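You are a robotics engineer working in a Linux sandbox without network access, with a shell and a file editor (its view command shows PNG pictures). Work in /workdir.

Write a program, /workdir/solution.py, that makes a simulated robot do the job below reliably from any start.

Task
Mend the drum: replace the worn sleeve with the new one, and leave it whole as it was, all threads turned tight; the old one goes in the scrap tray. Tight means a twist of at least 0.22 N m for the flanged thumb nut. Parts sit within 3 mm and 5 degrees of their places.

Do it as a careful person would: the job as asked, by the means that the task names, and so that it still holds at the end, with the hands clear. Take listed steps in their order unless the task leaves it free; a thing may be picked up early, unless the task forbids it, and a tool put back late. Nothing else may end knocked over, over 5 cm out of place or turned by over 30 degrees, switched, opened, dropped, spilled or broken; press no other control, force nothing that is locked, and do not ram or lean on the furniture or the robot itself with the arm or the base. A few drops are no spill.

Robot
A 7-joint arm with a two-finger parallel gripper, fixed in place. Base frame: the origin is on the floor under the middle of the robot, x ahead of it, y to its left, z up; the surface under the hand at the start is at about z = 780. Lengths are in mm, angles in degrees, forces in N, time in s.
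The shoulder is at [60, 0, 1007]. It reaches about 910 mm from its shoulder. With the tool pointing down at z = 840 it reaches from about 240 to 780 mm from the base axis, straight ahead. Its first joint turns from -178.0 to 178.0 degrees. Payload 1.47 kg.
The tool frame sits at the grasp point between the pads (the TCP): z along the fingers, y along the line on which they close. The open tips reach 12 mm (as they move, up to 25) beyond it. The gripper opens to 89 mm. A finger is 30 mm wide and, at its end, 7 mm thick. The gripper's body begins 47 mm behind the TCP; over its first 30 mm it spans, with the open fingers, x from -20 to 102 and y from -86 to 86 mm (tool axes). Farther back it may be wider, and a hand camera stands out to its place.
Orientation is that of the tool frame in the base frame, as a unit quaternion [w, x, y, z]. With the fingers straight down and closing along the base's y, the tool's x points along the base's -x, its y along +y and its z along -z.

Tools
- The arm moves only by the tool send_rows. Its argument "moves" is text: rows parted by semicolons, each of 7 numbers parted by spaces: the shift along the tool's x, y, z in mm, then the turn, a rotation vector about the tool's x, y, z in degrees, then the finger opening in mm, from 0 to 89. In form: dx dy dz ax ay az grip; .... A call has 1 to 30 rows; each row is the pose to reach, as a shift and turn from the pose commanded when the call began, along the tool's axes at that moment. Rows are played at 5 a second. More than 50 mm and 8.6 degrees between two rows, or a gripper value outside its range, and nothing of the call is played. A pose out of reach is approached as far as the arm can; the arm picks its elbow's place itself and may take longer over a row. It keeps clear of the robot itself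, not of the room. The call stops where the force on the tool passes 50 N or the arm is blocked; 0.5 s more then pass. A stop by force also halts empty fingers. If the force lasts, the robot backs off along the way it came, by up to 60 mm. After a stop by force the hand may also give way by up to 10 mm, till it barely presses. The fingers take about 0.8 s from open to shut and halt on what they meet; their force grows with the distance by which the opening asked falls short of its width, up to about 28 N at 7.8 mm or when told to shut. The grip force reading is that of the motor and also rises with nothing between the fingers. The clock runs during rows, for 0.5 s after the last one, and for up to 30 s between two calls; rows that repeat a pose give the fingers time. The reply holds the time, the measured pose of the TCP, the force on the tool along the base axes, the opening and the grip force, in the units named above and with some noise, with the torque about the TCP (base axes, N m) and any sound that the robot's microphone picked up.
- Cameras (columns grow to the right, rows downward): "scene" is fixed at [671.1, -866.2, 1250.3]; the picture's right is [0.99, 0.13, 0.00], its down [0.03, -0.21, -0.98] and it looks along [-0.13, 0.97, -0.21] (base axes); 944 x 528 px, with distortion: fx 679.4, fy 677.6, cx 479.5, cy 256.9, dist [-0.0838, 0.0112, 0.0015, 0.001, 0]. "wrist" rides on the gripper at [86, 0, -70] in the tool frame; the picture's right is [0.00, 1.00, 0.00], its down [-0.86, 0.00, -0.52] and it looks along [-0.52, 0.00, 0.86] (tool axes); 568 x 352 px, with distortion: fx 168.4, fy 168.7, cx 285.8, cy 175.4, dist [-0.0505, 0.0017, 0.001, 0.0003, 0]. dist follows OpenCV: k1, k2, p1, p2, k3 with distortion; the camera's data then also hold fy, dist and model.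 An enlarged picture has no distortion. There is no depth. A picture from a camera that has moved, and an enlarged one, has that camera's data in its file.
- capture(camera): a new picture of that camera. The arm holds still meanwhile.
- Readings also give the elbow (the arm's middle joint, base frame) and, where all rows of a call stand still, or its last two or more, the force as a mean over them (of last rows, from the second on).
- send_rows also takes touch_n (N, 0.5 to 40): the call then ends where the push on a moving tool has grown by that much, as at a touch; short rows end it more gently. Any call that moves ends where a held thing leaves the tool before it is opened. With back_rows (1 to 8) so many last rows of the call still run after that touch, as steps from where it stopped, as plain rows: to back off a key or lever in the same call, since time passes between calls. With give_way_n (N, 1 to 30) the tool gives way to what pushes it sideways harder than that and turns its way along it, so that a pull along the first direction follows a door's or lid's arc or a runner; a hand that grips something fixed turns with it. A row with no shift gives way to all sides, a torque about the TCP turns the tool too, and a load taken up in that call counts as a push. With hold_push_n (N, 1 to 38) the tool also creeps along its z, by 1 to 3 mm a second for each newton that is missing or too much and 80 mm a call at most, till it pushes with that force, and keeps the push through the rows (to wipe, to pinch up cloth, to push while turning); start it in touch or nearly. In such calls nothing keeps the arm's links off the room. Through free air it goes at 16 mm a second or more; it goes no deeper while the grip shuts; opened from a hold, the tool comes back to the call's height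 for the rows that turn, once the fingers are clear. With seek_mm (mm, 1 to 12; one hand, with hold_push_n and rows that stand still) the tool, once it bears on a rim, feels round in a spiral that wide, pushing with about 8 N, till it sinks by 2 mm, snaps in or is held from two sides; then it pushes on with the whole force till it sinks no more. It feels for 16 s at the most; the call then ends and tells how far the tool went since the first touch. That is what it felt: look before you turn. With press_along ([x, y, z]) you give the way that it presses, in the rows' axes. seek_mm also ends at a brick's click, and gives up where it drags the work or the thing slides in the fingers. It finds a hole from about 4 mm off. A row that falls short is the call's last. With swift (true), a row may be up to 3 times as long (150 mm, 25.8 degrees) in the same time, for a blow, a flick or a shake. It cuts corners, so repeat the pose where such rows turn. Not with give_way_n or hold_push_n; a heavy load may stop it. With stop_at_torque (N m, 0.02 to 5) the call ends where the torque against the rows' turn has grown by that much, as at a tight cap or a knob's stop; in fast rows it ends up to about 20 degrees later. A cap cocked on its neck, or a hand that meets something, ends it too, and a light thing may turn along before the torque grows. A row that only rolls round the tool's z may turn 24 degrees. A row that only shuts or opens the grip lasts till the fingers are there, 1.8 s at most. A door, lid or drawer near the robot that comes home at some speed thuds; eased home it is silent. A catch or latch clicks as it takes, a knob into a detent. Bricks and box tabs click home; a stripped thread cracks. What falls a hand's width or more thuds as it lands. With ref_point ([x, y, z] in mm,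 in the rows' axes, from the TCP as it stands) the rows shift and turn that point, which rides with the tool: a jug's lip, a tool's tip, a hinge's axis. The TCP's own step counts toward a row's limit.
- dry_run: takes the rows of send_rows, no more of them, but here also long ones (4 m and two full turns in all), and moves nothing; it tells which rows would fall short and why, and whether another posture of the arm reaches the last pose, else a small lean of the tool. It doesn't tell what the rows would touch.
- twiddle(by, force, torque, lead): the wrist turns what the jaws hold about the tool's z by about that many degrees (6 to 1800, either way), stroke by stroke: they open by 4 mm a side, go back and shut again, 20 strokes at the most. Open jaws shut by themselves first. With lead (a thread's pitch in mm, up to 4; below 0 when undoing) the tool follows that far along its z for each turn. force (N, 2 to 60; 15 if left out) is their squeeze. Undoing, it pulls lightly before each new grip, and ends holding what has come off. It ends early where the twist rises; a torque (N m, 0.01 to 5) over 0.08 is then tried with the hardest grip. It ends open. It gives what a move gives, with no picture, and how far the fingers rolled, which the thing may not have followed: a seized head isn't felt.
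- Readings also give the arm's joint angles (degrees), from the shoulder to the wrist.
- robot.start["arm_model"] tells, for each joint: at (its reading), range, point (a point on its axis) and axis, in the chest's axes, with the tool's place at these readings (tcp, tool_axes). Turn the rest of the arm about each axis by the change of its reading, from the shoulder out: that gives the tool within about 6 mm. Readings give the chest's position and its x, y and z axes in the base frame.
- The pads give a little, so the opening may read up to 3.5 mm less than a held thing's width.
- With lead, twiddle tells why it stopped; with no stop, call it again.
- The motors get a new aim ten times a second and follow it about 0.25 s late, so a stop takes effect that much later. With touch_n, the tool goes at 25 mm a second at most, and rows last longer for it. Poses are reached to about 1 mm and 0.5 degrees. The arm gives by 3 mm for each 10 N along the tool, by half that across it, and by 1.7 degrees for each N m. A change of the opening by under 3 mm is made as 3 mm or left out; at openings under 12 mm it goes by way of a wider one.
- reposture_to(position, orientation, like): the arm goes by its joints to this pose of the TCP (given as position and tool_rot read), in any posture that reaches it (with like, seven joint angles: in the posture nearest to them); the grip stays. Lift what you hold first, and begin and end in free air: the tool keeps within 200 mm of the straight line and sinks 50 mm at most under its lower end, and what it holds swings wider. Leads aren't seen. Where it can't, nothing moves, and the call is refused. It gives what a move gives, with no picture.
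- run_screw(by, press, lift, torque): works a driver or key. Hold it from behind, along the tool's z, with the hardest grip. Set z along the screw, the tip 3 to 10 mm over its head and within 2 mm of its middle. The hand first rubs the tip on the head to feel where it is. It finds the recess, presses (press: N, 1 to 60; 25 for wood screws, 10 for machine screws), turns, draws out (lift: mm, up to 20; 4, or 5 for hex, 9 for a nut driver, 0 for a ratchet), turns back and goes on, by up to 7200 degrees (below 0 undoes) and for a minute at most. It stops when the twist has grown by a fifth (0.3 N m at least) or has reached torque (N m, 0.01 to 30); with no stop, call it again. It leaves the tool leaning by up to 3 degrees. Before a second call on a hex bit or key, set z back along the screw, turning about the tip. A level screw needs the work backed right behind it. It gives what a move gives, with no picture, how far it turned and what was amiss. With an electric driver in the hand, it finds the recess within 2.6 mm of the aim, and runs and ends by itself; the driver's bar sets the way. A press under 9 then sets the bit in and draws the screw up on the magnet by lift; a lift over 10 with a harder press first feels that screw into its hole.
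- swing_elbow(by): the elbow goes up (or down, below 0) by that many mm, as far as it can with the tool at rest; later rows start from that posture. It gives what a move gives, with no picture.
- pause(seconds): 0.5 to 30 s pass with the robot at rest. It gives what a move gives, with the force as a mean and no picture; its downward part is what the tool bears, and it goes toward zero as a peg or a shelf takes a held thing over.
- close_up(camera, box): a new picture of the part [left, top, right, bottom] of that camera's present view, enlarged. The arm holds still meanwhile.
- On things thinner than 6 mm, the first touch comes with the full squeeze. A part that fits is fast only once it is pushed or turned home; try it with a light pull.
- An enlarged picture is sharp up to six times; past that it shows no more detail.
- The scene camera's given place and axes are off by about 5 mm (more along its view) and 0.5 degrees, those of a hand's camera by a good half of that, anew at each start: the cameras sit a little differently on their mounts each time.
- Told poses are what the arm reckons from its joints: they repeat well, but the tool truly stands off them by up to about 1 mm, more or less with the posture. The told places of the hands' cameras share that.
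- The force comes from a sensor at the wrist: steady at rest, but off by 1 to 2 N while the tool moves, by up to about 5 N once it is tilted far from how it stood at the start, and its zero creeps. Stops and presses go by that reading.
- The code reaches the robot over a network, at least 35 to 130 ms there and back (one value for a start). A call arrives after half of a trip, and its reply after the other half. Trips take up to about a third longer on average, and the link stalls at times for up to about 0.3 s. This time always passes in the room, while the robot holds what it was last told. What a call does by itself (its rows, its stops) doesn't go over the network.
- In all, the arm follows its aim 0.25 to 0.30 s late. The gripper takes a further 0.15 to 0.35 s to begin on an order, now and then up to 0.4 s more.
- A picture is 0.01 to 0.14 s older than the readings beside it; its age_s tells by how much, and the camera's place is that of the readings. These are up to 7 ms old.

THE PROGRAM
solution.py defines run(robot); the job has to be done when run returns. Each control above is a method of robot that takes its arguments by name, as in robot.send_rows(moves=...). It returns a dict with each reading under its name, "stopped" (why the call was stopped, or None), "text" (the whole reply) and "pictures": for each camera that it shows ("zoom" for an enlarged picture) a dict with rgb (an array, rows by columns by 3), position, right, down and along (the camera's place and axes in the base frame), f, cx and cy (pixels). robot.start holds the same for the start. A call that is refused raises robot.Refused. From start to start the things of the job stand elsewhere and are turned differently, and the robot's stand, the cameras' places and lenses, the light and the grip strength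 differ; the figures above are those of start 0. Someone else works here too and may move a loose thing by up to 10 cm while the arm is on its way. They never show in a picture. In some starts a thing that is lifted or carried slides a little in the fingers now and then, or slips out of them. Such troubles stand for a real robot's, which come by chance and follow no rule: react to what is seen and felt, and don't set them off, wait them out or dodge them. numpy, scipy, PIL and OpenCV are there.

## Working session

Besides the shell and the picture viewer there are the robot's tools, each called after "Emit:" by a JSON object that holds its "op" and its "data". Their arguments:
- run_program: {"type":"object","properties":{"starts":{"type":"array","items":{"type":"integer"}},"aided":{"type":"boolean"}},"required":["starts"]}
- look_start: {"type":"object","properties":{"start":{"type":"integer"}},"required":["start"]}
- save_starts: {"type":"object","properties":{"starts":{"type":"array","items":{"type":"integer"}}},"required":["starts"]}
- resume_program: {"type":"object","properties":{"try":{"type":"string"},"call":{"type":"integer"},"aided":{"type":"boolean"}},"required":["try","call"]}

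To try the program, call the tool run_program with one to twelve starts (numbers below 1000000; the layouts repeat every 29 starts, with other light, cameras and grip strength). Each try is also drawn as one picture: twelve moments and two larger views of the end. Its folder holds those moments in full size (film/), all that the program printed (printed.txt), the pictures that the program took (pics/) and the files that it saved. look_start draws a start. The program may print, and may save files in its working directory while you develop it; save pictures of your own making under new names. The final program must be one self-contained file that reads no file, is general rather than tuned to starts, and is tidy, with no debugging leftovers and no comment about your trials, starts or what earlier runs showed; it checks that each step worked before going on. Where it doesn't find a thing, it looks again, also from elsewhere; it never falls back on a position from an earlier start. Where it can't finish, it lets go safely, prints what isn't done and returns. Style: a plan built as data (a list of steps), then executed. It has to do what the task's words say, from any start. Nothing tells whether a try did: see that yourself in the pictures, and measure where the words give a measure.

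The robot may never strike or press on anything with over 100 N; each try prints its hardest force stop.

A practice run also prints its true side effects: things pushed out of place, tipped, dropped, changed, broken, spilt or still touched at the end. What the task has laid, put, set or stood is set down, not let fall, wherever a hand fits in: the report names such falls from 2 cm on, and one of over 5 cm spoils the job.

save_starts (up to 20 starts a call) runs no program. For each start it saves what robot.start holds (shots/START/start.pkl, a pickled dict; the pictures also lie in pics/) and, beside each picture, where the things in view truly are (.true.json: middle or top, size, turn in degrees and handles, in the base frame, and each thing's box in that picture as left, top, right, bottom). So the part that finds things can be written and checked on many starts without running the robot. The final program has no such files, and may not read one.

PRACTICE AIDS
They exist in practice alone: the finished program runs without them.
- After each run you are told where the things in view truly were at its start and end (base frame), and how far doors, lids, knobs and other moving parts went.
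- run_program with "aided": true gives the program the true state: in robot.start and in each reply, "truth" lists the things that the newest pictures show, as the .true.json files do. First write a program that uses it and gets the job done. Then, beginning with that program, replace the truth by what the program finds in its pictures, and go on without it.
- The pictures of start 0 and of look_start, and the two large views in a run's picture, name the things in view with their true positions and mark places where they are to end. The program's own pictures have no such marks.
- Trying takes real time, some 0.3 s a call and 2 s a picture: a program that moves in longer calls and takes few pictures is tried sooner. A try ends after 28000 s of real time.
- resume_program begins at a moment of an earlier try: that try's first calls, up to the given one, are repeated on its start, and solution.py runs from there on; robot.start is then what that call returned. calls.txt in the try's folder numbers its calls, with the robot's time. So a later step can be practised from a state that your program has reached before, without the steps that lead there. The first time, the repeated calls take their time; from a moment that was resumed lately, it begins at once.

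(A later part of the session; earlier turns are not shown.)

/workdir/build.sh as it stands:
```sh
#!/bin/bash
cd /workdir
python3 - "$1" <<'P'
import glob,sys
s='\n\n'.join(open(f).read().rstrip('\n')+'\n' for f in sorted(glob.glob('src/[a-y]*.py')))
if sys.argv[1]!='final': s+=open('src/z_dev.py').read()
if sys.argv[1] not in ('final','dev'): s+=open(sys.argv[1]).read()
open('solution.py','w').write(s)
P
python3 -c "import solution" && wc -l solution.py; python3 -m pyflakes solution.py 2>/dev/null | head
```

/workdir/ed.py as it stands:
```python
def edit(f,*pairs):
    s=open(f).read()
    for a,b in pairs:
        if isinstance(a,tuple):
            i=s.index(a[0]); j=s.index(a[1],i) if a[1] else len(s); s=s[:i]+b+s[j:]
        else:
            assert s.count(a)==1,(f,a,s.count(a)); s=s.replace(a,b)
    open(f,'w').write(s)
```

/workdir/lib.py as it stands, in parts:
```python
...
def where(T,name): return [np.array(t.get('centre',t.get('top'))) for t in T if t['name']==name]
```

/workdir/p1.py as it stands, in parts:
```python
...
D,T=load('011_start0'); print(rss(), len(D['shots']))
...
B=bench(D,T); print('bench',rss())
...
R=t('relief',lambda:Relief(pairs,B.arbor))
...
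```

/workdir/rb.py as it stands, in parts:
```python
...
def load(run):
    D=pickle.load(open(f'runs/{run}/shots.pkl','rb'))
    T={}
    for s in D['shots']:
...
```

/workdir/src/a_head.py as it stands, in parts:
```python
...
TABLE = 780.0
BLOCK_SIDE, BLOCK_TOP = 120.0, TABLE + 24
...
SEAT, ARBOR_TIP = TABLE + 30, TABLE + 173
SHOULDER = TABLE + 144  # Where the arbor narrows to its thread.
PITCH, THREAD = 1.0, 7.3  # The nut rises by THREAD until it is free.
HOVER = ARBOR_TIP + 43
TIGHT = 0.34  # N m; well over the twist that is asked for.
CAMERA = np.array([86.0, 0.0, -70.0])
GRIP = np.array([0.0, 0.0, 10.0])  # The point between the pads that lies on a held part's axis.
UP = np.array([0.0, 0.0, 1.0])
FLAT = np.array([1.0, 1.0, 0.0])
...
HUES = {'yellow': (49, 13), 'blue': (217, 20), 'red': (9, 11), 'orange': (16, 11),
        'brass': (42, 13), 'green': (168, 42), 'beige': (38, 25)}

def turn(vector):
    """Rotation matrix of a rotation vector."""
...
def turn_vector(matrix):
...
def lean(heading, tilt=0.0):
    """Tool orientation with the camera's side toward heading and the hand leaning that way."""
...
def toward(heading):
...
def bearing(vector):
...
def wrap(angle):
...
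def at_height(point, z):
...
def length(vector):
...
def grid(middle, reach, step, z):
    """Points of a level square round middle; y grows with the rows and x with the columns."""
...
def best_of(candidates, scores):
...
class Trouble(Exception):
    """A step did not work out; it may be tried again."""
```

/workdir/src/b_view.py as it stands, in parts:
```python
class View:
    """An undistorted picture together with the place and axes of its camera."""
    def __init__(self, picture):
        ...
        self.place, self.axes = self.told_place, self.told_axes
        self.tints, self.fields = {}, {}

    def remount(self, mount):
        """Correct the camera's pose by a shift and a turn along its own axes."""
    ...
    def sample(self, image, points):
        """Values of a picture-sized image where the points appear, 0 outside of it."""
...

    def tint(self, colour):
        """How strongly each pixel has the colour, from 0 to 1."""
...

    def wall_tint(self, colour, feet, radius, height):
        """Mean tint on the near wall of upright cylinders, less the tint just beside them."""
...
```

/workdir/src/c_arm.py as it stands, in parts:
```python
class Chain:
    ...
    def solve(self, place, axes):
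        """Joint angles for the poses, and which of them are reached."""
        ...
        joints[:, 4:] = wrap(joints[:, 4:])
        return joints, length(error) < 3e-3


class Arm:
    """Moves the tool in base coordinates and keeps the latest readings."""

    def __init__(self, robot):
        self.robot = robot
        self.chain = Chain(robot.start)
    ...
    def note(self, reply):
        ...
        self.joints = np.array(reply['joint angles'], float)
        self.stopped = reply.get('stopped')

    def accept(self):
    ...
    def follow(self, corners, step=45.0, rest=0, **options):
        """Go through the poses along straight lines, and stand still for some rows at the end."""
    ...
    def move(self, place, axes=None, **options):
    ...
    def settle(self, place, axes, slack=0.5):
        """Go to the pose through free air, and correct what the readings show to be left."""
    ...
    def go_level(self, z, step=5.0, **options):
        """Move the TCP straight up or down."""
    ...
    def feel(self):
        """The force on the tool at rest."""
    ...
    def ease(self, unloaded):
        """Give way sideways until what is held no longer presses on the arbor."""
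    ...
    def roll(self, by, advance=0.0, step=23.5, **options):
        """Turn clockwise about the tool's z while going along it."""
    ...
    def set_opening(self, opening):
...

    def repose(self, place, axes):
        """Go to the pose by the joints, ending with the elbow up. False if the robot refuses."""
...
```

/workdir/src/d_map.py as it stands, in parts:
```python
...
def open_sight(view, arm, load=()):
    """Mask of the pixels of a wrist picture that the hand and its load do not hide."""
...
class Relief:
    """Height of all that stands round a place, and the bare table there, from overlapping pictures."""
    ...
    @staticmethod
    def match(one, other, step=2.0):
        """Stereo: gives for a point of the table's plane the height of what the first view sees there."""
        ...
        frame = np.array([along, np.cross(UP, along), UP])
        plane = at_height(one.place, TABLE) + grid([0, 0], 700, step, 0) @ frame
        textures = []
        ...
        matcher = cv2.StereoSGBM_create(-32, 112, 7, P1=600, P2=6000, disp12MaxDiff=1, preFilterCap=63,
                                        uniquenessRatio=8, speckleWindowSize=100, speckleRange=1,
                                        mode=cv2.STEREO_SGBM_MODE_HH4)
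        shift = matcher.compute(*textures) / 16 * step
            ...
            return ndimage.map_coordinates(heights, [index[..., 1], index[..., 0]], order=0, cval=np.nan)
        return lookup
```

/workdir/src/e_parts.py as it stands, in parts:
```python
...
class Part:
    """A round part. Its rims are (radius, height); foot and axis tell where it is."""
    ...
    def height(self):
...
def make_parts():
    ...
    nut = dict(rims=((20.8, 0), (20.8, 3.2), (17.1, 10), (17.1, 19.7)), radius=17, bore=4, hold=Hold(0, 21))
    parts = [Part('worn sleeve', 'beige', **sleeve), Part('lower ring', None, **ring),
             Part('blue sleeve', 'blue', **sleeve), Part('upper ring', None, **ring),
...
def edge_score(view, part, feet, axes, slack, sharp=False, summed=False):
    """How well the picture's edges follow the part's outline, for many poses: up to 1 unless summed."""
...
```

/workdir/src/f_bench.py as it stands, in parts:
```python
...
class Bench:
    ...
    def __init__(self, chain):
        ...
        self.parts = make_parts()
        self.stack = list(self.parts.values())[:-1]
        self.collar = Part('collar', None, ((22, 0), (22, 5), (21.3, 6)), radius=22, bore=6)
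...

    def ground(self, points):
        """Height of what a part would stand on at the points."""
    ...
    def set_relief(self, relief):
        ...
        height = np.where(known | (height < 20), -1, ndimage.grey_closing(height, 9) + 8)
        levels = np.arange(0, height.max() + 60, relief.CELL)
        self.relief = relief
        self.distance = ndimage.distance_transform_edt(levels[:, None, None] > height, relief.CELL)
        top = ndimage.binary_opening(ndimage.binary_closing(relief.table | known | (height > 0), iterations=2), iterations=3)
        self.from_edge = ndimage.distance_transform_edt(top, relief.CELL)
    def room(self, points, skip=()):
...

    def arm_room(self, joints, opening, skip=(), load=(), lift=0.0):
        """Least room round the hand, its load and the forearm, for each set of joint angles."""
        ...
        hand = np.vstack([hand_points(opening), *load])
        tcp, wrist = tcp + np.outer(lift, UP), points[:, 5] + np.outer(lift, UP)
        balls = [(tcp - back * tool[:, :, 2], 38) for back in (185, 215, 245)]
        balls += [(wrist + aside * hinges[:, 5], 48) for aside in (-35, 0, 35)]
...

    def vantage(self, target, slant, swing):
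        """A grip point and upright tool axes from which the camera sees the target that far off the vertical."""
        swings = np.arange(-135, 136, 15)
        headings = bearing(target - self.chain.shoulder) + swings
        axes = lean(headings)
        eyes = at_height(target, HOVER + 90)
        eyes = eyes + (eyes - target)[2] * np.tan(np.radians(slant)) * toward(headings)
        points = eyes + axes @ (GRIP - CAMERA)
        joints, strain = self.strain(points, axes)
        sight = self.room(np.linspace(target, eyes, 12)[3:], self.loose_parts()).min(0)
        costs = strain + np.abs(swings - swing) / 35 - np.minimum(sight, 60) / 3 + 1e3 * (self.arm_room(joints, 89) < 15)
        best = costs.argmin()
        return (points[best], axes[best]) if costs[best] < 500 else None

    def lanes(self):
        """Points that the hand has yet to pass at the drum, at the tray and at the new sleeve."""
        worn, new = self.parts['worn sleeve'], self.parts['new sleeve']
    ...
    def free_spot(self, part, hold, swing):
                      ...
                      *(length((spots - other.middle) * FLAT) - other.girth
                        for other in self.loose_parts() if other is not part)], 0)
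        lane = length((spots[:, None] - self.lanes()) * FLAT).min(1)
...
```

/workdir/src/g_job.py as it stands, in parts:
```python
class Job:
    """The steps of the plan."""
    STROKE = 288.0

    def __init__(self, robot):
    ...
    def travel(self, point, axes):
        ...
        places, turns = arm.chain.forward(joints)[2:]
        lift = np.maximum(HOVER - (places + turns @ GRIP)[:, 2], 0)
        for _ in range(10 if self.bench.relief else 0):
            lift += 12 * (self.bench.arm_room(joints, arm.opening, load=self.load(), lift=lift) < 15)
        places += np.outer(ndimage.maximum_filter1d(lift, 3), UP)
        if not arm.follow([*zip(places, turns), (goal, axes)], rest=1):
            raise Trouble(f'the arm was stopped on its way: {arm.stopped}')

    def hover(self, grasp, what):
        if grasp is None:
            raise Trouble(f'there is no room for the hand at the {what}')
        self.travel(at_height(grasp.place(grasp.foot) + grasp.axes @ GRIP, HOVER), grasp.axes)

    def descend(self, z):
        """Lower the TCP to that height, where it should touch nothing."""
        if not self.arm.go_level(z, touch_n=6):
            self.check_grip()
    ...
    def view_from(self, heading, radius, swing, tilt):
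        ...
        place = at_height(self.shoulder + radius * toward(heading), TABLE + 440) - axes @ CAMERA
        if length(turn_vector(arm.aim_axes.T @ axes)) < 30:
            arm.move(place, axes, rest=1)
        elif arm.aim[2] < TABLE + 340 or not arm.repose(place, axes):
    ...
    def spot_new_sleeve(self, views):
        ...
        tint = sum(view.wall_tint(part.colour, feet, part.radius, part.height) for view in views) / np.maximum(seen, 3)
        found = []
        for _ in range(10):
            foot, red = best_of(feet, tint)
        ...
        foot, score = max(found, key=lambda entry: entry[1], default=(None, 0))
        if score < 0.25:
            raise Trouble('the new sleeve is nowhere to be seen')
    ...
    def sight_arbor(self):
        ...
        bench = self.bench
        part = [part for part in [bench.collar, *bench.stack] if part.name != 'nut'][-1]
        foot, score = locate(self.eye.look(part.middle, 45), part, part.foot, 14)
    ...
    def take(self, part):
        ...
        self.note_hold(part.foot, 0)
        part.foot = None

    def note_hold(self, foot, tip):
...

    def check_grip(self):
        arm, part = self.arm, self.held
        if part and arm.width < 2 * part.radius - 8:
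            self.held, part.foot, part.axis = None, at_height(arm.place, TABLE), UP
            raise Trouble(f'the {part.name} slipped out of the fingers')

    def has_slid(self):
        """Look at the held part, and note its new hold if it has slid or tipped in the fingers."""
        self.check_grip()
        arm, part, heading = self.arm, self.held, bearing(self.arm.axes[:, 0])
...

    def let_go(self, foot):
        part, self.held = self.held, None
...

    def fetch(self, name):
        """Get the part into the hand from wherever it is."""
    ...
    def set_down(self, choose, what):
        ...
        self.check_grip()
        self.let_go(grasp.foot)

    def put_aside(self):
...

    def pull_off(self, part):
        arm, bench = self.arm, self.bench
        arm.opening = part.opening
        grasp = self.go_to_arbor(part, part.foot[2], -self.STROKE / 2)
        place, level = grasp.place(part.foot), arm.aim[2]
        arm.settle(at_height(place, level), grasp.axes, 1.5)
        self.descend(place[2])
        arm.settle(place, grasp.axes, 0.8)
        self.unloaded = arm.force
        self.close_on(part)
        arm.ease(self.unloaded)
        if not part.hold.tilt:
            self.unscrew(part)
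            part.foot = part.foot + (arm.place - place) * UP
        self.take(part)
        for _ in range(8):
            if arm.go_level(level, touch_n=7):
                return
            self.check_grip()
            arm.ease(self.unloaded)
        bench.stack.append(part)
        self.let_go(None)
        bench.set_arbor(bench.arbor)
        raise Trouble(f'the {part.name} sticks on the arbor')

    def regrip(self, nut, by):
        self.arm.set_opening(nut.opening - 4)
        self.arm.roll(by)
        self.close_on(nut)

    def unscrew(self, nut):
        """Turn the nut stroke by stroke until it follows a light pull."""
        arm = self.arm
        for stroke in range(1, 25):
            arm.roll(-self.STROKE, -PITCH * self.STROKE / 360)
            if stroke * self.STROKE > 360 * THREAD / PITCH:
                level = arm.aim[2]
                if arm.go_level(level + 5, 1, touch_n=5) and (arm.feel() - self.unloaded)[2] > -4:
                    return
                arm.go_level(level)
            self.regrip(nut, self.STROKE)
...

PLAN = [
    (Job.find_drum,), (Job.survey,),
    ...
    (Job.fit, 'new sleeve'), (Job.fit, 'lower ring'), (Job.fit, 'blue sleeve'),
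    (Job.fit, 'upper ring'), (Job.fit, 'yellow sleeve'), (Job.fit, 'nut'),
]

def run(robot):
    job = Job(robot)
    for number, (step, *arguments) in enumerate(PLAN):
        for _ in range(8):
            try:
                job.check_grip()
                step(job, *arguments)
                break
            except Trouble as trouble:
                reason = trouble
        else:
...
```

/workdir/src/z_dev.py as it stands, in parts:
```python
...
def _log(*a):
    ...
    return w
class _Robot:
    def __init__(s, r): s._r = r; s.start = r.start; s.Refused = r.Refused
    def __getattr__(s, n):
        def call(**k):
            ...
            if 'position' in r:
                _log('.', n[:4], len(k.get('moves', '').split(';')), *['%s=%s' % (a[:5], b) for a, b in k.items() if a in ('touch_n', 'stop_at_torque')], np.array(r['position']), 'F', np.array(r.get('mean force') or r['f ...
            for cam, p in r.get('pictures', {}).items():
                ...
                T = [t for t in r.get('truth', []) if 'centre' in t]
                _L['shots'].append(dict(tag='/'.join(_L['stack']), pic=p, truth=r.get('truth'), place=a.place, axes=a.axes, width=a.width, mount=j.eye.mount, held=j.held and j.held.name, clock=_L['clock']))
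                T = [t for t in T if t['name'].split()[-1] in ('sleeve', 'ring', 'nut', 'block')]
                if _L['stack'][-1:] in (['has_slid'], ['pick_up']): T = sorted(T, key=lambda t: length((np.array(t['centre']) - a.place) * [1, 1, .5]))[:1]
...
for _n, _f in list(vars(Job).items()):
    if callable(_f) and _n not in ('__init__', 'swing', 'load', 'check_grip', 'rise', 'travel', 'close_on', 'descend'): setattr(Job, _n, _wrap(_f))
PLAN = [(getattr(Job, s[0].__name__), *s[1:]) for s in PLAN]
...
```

View /workdir/v/a.png

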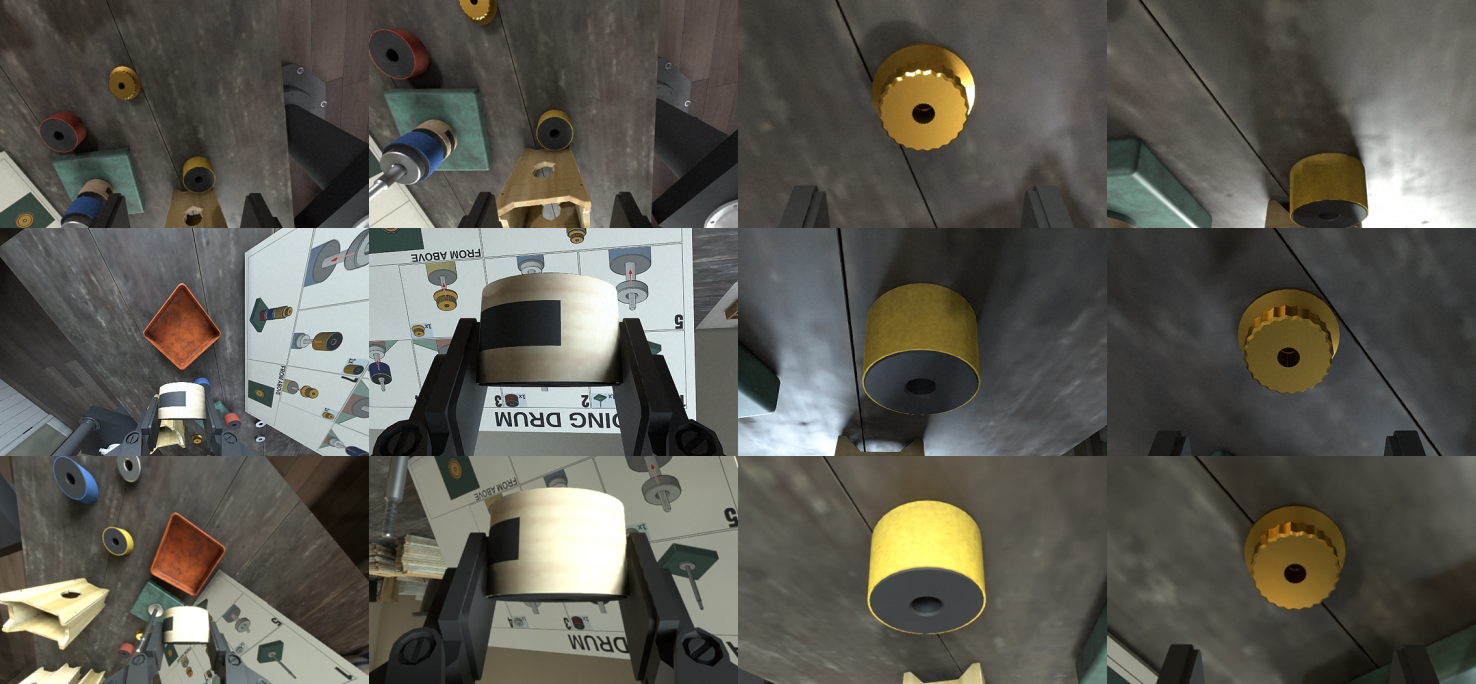

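```bash
cd /workdir && cp -r src src_old1 && python3 - <<'E'
from ed import edit
edit('src/a_head.py',
("PITCH, THREAD = 1.0, 7.3  # The nut rises by THREAD until it is free.","PITCH, THREAD = 1.25, 7.4  # The nut rises by THREAD until it is free."),
("TIGHT = 0.34  # N m; well over the twist that is asked for.\n","TIGHT = 0.22  # N m\n"),
("CAMERA = np.array([86.0, 0.0, -70.0])\n","CAMERA, WRIST = np.array([86.0, 0.0, -70.0]), np.array([-76.0, 0.0, -247.0])\n"),
("'brass': (42, 13), 'green': (168, 42), 'beige': (38, 25)}","'brass': (42, 13), 'green': (168, 42)}"))
edit('src/b_view.py',
("        self.tints, self.fields = {}, {}\n",""),
(("    def tint(self, colour):","    def wall_tint"),'''    @functools.lru_cache(maxsize=4)
    def tint(self, colour):
        """How strongly each pixel has the colour, from 0 to 1."""
        hsv = cv2.cvtColor(cv2.GaussianBlur(self.rgb.astype(np.float32), (0, 0), 0.7), cv2.COLOR_RGB2HSV)
        hue, spread = HUES[colour]
        strength = hsv[..., 1] * hsv[..., 2] / (hsv[..., 2] + 10)
        return strength * np.exp(-0.5 * (wrap(hsv[..., 0] - hue) / spread) ** 4)

    @functools.lru_cache(maxsize=2)
    def gradient(self):
        """The colour gradient as complex numbers at twice its angle, and its energy."""
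        shade = np.sqrt(self.rgb.astype(np.float32) + 10)
        dx, dy = (ndimage.gaussian_filter(shade, (1, 1, 0), order) for order in ((0, 1, 0), (1, 0, 0)))
        return ((dx + 1j * dy) ** 2).sum(-1), (dx ** 2 + dy ** 2).sum(-1)

    @functools.lru_cache(maxsize=2)
    def crests(self):
        """The gradient along the very crests of the edges, of about unit size."""
        field = ndimage.gaussian_filter(self.gradient()[0], 0.7)
        size, angle = np.abs(field), np.angle(field) / 2
        pixels, across = np.indices(size.shape), np.array([np.sin(angle), np.cos(angle)])
        beside = [ndimage.map_coordinates(size, pixels + way * across, order=1) for way in (-1.5, 1.5)]
        return field / (size + 4 * np.percentile(size, 25) + 0.004) * (size > np.maximum(*beside))

    @functools.lru_cache(maxsize=8)
    def edges(self, blur, sharp):
        """The gradient, evened out so that faint edges count nearly as much as strong ones."""
        if sharp:
            return ndimage.gaussian_filter(self.crests(), blur) * blur / 0.6
        field, energy = (ndimage.gaussian_filter(image, blur) for image in self.gradient())
        return field / (energy + 2 * np.percentile(energy, 25) + 0.004)

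'''))
edit('src/c_arm.py',
("        return joints, length(error) < 3e-3\n",'''        return joints, length(error) < 3e-3

    def within_reach(self, places, axes):
        """The places of the TCP, drawn toward the shoulder as far as the arm's length asks for."""
        wrist = places + axes @ WRIST - self.shoulder
        farthest = np.sqrt(np.maximum(640 ** 2 - wrist[..., 2] ** 2, 0))
        return places - wrist * FLAT * np.maximum(1 - farthest / length(wrist * FLAT), 0)[..., None]
'''),
("        self.stopped = reply.get('stopped')\n","        self.stopped = reply.get('stopped') or next((key for key in reply if key.startswith('out of reach')), None)\n"),
("    def repose(self, place, axes):",'''    def joint_way(self, place, axes):
        """The largest turn that a joint has to make for the pose."""
        return np.abs(self.chain.solve(place, axes)[0][0] - self.joints).max()

    def repose(self, place, axes):'''))
edit('src/d_map.py',
("speckleRange=1,\n                                        mode=cv2.STEREO_SGBM_MODE_HH4)","speckleRange=1)"),
("""                                        uniquenessRatio=8""","""                                        uniquenessRatio=8"""),
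("        return lookup\n",'''        return lookup


def distance_field(height, cell):
    """Distance to a height map at each level and cell; below 0 inside it."""
    levels = np.arange(0, height.max() + 60, cell, dtype=np.float32)
    field = np.full((len(levels), *height.shape), 500, np.float32)
    for k, level in enumerate(levels[levels <= height.max()]):
        solid = height >= level
        aside = ndimage.distance_transform_edt(~solid, cell).astype(np.float32)
        np.minimum(field[k:], np.hypot(aside, (levels[k:] - level)[:, None, None]), out=field[k:])
        field[k, solid] = cell - ndimage.distance_transform_edt(solid, cell)[solid]
    return field
'''))
edit('src/e_parts.py',("Part('worn sleeve', 'beige'","Part('worn sleeve', None"))
edit('src/f_bench.py',
(("        self.stack = list(self.parts","    def ground"),'''        self.arbor, self.tray, self.relief = np.zeros(3), None, None
        self.block_turn = self.tray_turn = 0.0
        self.stack = [Part('collar', None, ((22, 0), (22, 5), (21.3, 6)), radius=22, bore=6, foot=BLOCK_TOP * UP, axis=UP)]
        for part in list(self.parts.values())[:-1]:
            self.mount(part, self.stack_top())
        self.taken_spots = []

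    def stack_top(self):
        return self.stack[-1].foot[2] + self.stack[-1].height

    def mount(self, part, level):
        part.foot, part.axis = at_height(self.arbor, level), UP
        self.stack.append(part)

    def set_arbor(self, place):
        self.arbor = at_height(place, TABLE)
        for part in self.stack:
            part.foot = at_height(place, part.foot[2])

    def loose_parts(self):
        return [part for part in self.parts.values() if part.axis is not None and part not in self.stack]

'''),
("""        levels = np.arange(0, height.max() + 60, relief.CELL)
        self.relief = relief
        self.distance = ndimage.distance_transform_edt(levels[:, None, None] > height, relief.CELL)
""","""        self.relief, self.distance = relief, distance_field(height, relief.CELL)
"""),
("skip=(), load=(), lift=0.0):","skip=(), load=()):"),
("        tcp, wrist = tcp + np.outer(lift, UP), points[:, 5] + np.outer(lift, UP)\n","        wrist = points[:, 5]\n"),
(("    def vantage(","    def lanes"),'''    def vantage(self, target, slant, swing):
        """A grip point and tool axes from which the camera sees the target that far off the fingers' line."""
        swings, tilts = np.array(list(itertools.product(range(-135, 136, 15), (0, 20, -20, -35)))).T
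        headings = bearing(target - self.chain.shoulder) + swings
        axes = lean(headings, tilts)
        over = HOVER + 10 - target[2] + (axes @ (CAMERA - GRIP))[:, 2:]
        eyes = target + over * (UP + np.tan(np.radians(slant + tilts))[:, None] * toward(headings))
        points = eyes + axes @ (GRIP - CAMERA)
        joints, strain = self.strain(points, axes)
        sight = self.room(np.linspace(target, eyes, 12)[3:], self.loose_parts()).min(0)
        costs = (strain + np.abs(swings - swing) / 35 + np.abs(tilts) / 3 - np.clip(sight, 0, 60) / 3
                 + 1e3 * (self.arm_room(joints, 89) < 15))
        best = costs.argmin()
        return (points[best], axes[best]) if costs[best] < 500 else None

'''),
("""                        for other in self.loose_parts() if other is not part)], 0)""","""                        for other in self.loose_parts() if other is not part),
                      *(length(spots - taken) - 30 for taken in self.taken_spots)], 0)"""))
edit('src/g_job.py',
("    STROKE = 288.0\n","    STROKE, FLATS = 270.0, 45.0  # A stroke at the nut is a whole number of its flats.\n"),
(("        lift = np.maximum(HOVER","    def hover"),'''        lift = np.maximum(HOVER - (places + turns @ GRIP)[:, 2], 0)
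        for _ in range(12):
            way = arm.chain.within_reach(places + np.outer(ndimage.maximum_filter1d(lift, 3), UP), turns)
            if not self.bench.relief:
                break
            near = self.bench.arm_room(arm.chain.solve(way, turns)[0], arm.opening, load=self.load()) < 15
            if not near.any():
                break
            lift += 12 * near
        arrived = arm.follow([*zip(way, turns), (goal, axes)], rest=1)
        self.check_grip()
        if not arrived:
            raise Trouble(f'the arm was stopped on its way: {arm.stopped}')

'''),
("        if length(turn_vector(arm.aim_axes.T @ axes)) < 30:\n","        if arm.joint_way(place, axes) < 30:\n"),
(("        found = []\n        for _ in range(10):","        if score < 0.25"),'''        places = []
        while len(places) < 10 and tint.max() > 0.1:
            places.append(best_of(feet, tint)[0])
            tint[length(feet - places[-1]) < 45] = 0
        around = [grid(place, 10, 1, place[2]).reshape(-1, 3) for place in places]
        scores = [[] for _ in places]
        for view, k in itertools.product(views, range(len(places))):
            if view.sample(view.sight, places[k][None]) > 0.5:
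                scores[k].append(edge_score(view, part, around[k], UP, 1))
        found = [best_of(near, np.mean(some, 0)) for near, some in zip(around, scores) if len(some) > 1]
        foot, score = max(found, key=lambda entry: entry[1], default=(None, 0))
'''),
("[part for part in [bench.collar, *bench.stack] if part.name != 'nut']","[part for part in bench.stack if part.name != 'nut']"),
("        part.foot = None\n","        part.axis = None\n"),
(("    def check_grip","    def has_slid"),'''    def check_grip(self):
        arm, part = self.arm, self.held
        if part and 'left' in str(arm.stopped):
            arm.move(arm.aim, rest=5)
        if part and arm.width < 2 * part.radius - 8:
            self.held, part.foot = None, at_height(arm.place, TABLE)
            raise Trouble(f'the {part.name} slipped out of the fingers')

'''),
(("    def let_go","    def fetch"),'''    def let_go(self):
        part, self.held = self.held, None
        self.arm.set_opening(part.opening)
        self.rise()

'''),
("        self.let_go(grasp.foot)\n","        part.foot, part.axis = grasp.foot, UP\n        self.let_go()\n"),
(("    def pull_off","PLAN = ["),'''    def pull_off(self, part):
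        arm, bench = self.arm, self.bench
        arm.opening = part.opening
        grasp = self.go_to_arbor(part, part.foot[2], -self.STROKE / 2)
        place, level = grasp.place(part.foot), arm.aim[2]
        arm.settle(at_height(place, level), grasp.axes, 1.5)
        self.descend(place[2])
        arm.settle(place, grasp.axes, 0.8)
        self.unloaded = arm.force
        self.close_on(part)
        arm.ease(self.unloaded)
        if not part.hold.tilt:
            self.unscrew(part)
            part.foot = part.foot + (arm.place - place) * UP
        self.take(part)
        gripped = arm.aim[2]
        for _ in range(8):
            free = arm.go_level(level, touch_n=7)
            self.check_grip()
            if free:
                return
            arm.ease(self.unloaded)
        arm.go_level(gripped, touch_n=12)
        bench.mount(part, part.foot[2])
        self.let_go()
        raise Trouble(f'the {part.name} sticks on the arbor')

    def wind_back(self, nut, way):
        """Open the fingers and turn the hand to where a stroke begins; way is 1 for a clockwise stroke."""
        self.arm.set_opening(2 * nut.radius + 11)
        self.arm.roll(self.FLATS * round((self.swing() - way * self.STROKE / 2) / self.FLATS))

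    def stroke(self, way, **options):
        return self.arm.roll(way * self.STROKE, way * PITCH * self.STROKE / 360, **options)

    def unscrew(self, nut):
        """Turn the nut stroke by stroke until it follows a light pull."""
        arm = self.arm
        for count in range(1, 16):
            self.stroke(-1)
            if count * self.STROKE > 360 * THREAD / PITCH + 180:
                level = arm.aim[2]
                if arm.go_level(level + 5, 1, touch_n=5) and (arm.feel() - self.unloaded)[2] > -4:
                    return
                arm.go_level(level - 1)
            self.wind_back(nut, -1)
            self.close_on(nut)
        arm.set_opening(nut.opening)
        raise Trouble('the nut does not come off')

    def thread(self, part):
        """Lower the held part over the arbor until it rests."""
        arm, bench = self.arm, self.bench
        rest = bench.stack_top() + (0 if part.hold.tilt else THREAD)
        for off in ((0, 0), (2, 0), (-2, 0), (0, 2), (0, -2), (4, 0), (-4, 0)):
            grasp = self.go_to_arbor(part, rest, self.STROKE / 2)
            foot = -grasp.place(np.zeros(3))
            over = bench.arbor + turn(bearing(grasp.axes[:, 0]) * UP)[:, :2] @ off
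            arm.settle(at_height(over, ARBOR_TIP + 5) - foot, grasp.axes)
            self.unloaded = arm.force
            if self.slip_on(rest, foot[2]):
                return
            arm.ease(self.unloaded)
            arm.go_level(ARBOR_TIP + 5 - foot[2])
        self.put_aside()
        raise Trouble(f'the {part.name} has to be gripped anew')

    def slip_on(self, rest, foot):
        """Feel the way down the arbor. foot is the height of the part's foot over the TCP."""
        arm = self.arm
        if not arm.go_level(ARBOR_TIP - 7 - foot, 2, touch_n=5):
            self.check_grip()
            return False
        for level in sorted({max(SHOULDER - 8, rest + 5), rest + 5}, reverse=True):
            for push in (6, 9, 12, 15):
                done = arm.go_level(level - foot, 3 if level > SHOULDER - 10 else 5, touch_n=push)
                self.check_grip()
                arm.ease(self.unloaded)
                if done:
                    break
            else:
                return False
        for push in (3, 6):
            arm.go_level(rest - 7 - foot, 1.2, touch_n=push)
            self.check_grip()
            if arm.place[2] + foot < rest + 1.5:
                break
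        return -5 < arm.place[2] + foot - rest < 3

    def screw_down(self, nut):
        """Run the nut down its thread and tighten it, to well over the twist that is asked for."""
        reserve = 1.8
        for count in range(1, 21):
            near_end = count * self.STROKE > 360 * THREAD / PITCH - 90
            ran_free = self.stroke(1, step=12 if near_end else 23.5, stop_at_torque=0.15)
            self.wind_back(nut, 1)
            if not ran_free:
                if self.tighten(nut, reserve * TIGHT):
                    return True
                reserve = max(reserve - 0.1, 1.2)
                self.wind_back(nut, 1)
            self.close_on(nut)
        return False

    def tighten(self, nut, needed):
        """Turn in small steps. True once the nut stands the twist again in a fresh grip without giving way."""
        arm = self.arm
        idle = self.twist()
        for grip in range(8):
            if self.swing() < -90:
                self.wind_back(nut, 1)
            self.close_on(nut)
            for step in range(22):
                arm.roll(2.5)
                if arm.torque[2] - idle > TIGHT and self.twist() - idle > needed:
                    break
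            else:
                return False
            if grip and step < 4:
                return True
            arm.set_opening(2 * nut.radius + 11)
            arm.roll(-5)
        return False

    def twist(self):
        """The torque about the vertical, as the mean of a few readings."""
        readings = []
        for _ in range(4):
            self.arm.move(self.arm.aim)
            readings.append(self.arm.torque[2])
        return np.mean(readings)

    # Steps

    def lay_aside(self, name):
        self.fetch(name)
        self.put_aside()

    def scrap(self, name):
        part = self.fetch(name)
        self.find_tray()
        self.set_down(lambda: self.bench.tray_grasp(part, self.hold), 'scrap tray')

    def fit(self, name):
        part = self.fetch(name)
        self.thread(part)
        self.bench.mount(part, self.bench.stack_top())
        self.let_go()

    def screw_on(self, name):
        nut = self.fetch(name)
        self.thread(nut)
        self.bench.mount(nut, self.bench.stack_top())
        try:
            if not self.screw_down(nut):
                raise Trouble('the nut does not get tight')
        finally:
            self.let_go()

    def withdraw(self):
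        arm = self.arm
        self.rise()
        arm.move(arm.aim + 90 * (UP - toward(bearing(arm.aim - self.shoulder))))


'''),("(Job.fit, 'nut')","(Job.screw_on, 'nut')"))
edit('src/z_dev.py',
("_L['shots'].append(dict(","_L['shots'].append(_save(dict("),("clock=_L['clock']))\n","clock=_L['clock'])))\n"),
("class _Robot:","def _save(d): pickle.dump(d, _L['pk']); _L['pk'].flush()\nclass _Robot:"),
(("def run(robot):",None),'''def run(robot):
    import resource
    _L.update(f=open('log.txt', 'w'), pk=open('shots.pkl', 'wb'), shots=[], troubles=[], clock=0, calls=0)
    _save(dict(start=robot.start))
    try: _run(_Robot(robot))
    except Exception: print(traceback.format_exc()[-500:]); _log(traceback.format_exc())
    j = _L['job']; _log('mount', j.eye.mount, 'cpu', time.process_time(), 'MB', resource.getrusage(0).ru_maxrss // 1024)
    if _L['troubles']: print(len(_L['troubles']), _L['troubles'][:4])
    _save(dict(relief=j.bench.relief and j.bench.relief.__dict__, mount=j.eye.mount))
'''),("'close_on', 'descend')","'close_on', 'descend', 'stroke', 'wind_back')"),
("(r['stopped'] or '')","(r['stopped'] or ''.join('        SHORT ' + str(v) for a, v in r.items() if 'reach' in a))"))
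edit('rb.py',("    D=pickle.load(open(f'runs/{run}/shots.pkl','rb'))\n","""    f=open(f'runs/{run}/shots.pkl','rb'); D=dict(shots=[])
    while f.peek(1):
        d=pickle.load(f)
        if 'tag' in d: D['shots'].append(d)
        else: D.update(d)
"""))
E
cat > x3.py <<'E'

def _run(robot):
    job = Job(robot); arm = job.arm; B = job.bench
    def tries(f, *a):
        for _ in range(4):
            try: return f(*a)
            except Trouble: pass
    tries(job.find_drum); tries(job.survey)
    rng = np.random.default_rng(int(abs(B.arbor[0]) * 10)); out = []
    for name in ['new sleeve', 'nut', 'yellow sleeve', 'upper ring', 'blue sleeve', 'lower ring', 'worn sleeve']:
        part = B.parts[name]
        try: job.fetch(name)
        except Trouble:
            if part.axis is not None: tries(job.fetch, name)
        if not job.held: continue
        g = B.free_spot(part, job.hold, job.swing()); here = arm.aim
        odd = rng.random() < (0.8 if name == 'nut' else 0.4)
        try:
            job.hover(g, 'x')
            if odd: arm.move(arm.aim + 20 * UP, lean(bearing(arm.aim_axes[:, 0]), -20 if job.hold.tilt else -45))
            v = (here - arm.aim) * FLAT; v *= rng.uniform(0.3, 1) * min(1, 160 / length(v))
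            job.held = None; arm.opening = part.opening
            arm.move(arm.aim + v, step=rng.uniform(15, 45))
        except Trouble: pass
        at = at_height(arm.place, TABLE); part.foot = at
        arm.opening = 89; arm.move(arm.aim, rest=8)
        _L['stack'].append('drop ' + name)
        job.look_from_above(at, 150)
        T = [t for t in robot.capture(camera='wrist')['truth'] if t['name'].split()[-1] == name.split()[-1] and ('sleeve' not in name or t['name'] == name)
             and all(length((np.array(t['centre']) - p.middle)) > 12 for p in B.parts.values() if p.axis is not None)]
        if T:
            t = T[0]; c = np.array(t['centre'])
            out.append('%s%s d%d z%d t%d' % (name[:3], '*' * odd, length((c - at) * FLAT), t['foot_top_z'][0] - 780, t['tilt']))
            _L['stack'][-1] += ' at %d %d %d' % tuple(c)
            job.look_from_above(at_height(c, TABLE) + rng.uniform(-70, 70, 3) * FLAT, 150); job.look_from_above(c, 45, 12)
            part.foot, part.axis = at_height(c, t['foot_top_z'][0]), UP
        else: out.append(name[:3] + ' gone')
        _L['stack'].pop()
    print(*out, sep='; ')
E
./build.sh x3.py; python3 p1.py
```

```text
1436 solution.py
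130 57
bench 178
sq 0.9s [7, 19] 191
new 2.3s [19, 34] 211
relief 13.1s [1, 83] 294
set 0.7s [12, 24] 294
spot 0.8s [0, 28] 294
[(528, 944, 3), (352, 568, 3), (351, 568, 3), (351, 568, 3), (351, 568, 3), (351, 568, 3), (351, 568, 3), (351, 568, 3), (351, 568, 3), (352, 568, 3), (352, 568, 3), (352, 568, 3)]
```

```bash
cd /workdir && python3 - <<'E'
from ed import edit
edit('src/d_map.py',
(("        plane = at_height(one.place","def distance_field"),'''        corner = at_height(one.place, TABLE) - size / 2 * step * (frame[0] + frame[1])
        rows, columns = np.indices((size, size), np.float32)
        textures, sights = [], []
        for view in (one, other):
            onto = view.lens @ view.axes.T @ np.column_stack([*step * frame[:2], corner - view.place])
            grey, sight = (cv2.warpPerspective(image, onto, (size, size), flags=cv2.INTER_LINEAR | cv2.WARP_INVERSE_MAP)
                           for image in (np.log(view.rgb.mean(-1, np.float32) + 15), view.sight))
            sight *= onto[2, 0] * columns + onto[2, 1] * rows + onto[2, 2] > 1
            detail = cv2.GaussianBlur(grey, (0, 0), 0.8) - cv2.GaussianBlur(grey, (0, 0), 4)
            detail /= np.sqrt(cv2.GaussianBlur(detail ** 2, (0, 0), 3) + 1e-4)
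            textures.append(np.clip(128 + 30 * detail * sight, 0, 255).astype(np.uint8))
            sights.append(sight)
        matcher = cv2.StereoSGBM_create(-32, 112, 7, P1=600, P2=6000, disp12MaxDiff=1, preFilterCap=63,
                                        uniquenessRatio=8, speckleWindowSize=100, speckleRange=1)
        shift = matcher.compute(*textures).astype(np.float32) / 16
        valid = (shift >= -32) & (sights[0] * cv2.remap(sights[1], columns - shift, rows, cv2.INTER_LINEAR) > 0.99)
        heights = np.where(valid, (one.place[2] - TABLE) * shift / np.maximum(base / step + shift, 1), np.nan)
        heights -= np.median(heights[np.abs(heights) < 30]) if np.any(np.abs(heights) < 30) else 0

        def lookup(points):
            index = (points - corner) @ frame.T / step
            return ndimage.map_coordinates(heights, [index[..., 1], index[..., 0]], order=0, cval=np.nan)
        return lookup


'''),("other, step=2.0)","other, step=2.0, size=700)"))
E
python3 p1.py | grep relief; cat > p2.py <<'E'
from rb import *
from types import SimpleNamespace as N
for run in ('011_start9','011_start4'):
  D,T=load(run)
  S=[s for s in D['shots'] if s['tag'].startswith('survey')][:14]
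  V=[View(s['pic']).remount(s['mount']) for s in S]
  for v,s in zip(V,S): v.sight=open_sight(v,N(**s))
  O=D['relief']; R=Relief([pair for arc in (V[:7],V[7:]) for way in (1,-1) for pair in itertools.pairwise(arc[::way])],O['cells'][104,104])
  print(np.mean(np.abs(R.height-O['height'])>20),np.mean(R.table!=O['table']))
E
python3 p2.py; ./build.sh x3.py
```

```text
relief 8.2s [1, 40] 243
0.023625832741924407 0.024427096449257113
0.029829903161557658 0.029028639454224948
1440 solution.py
```

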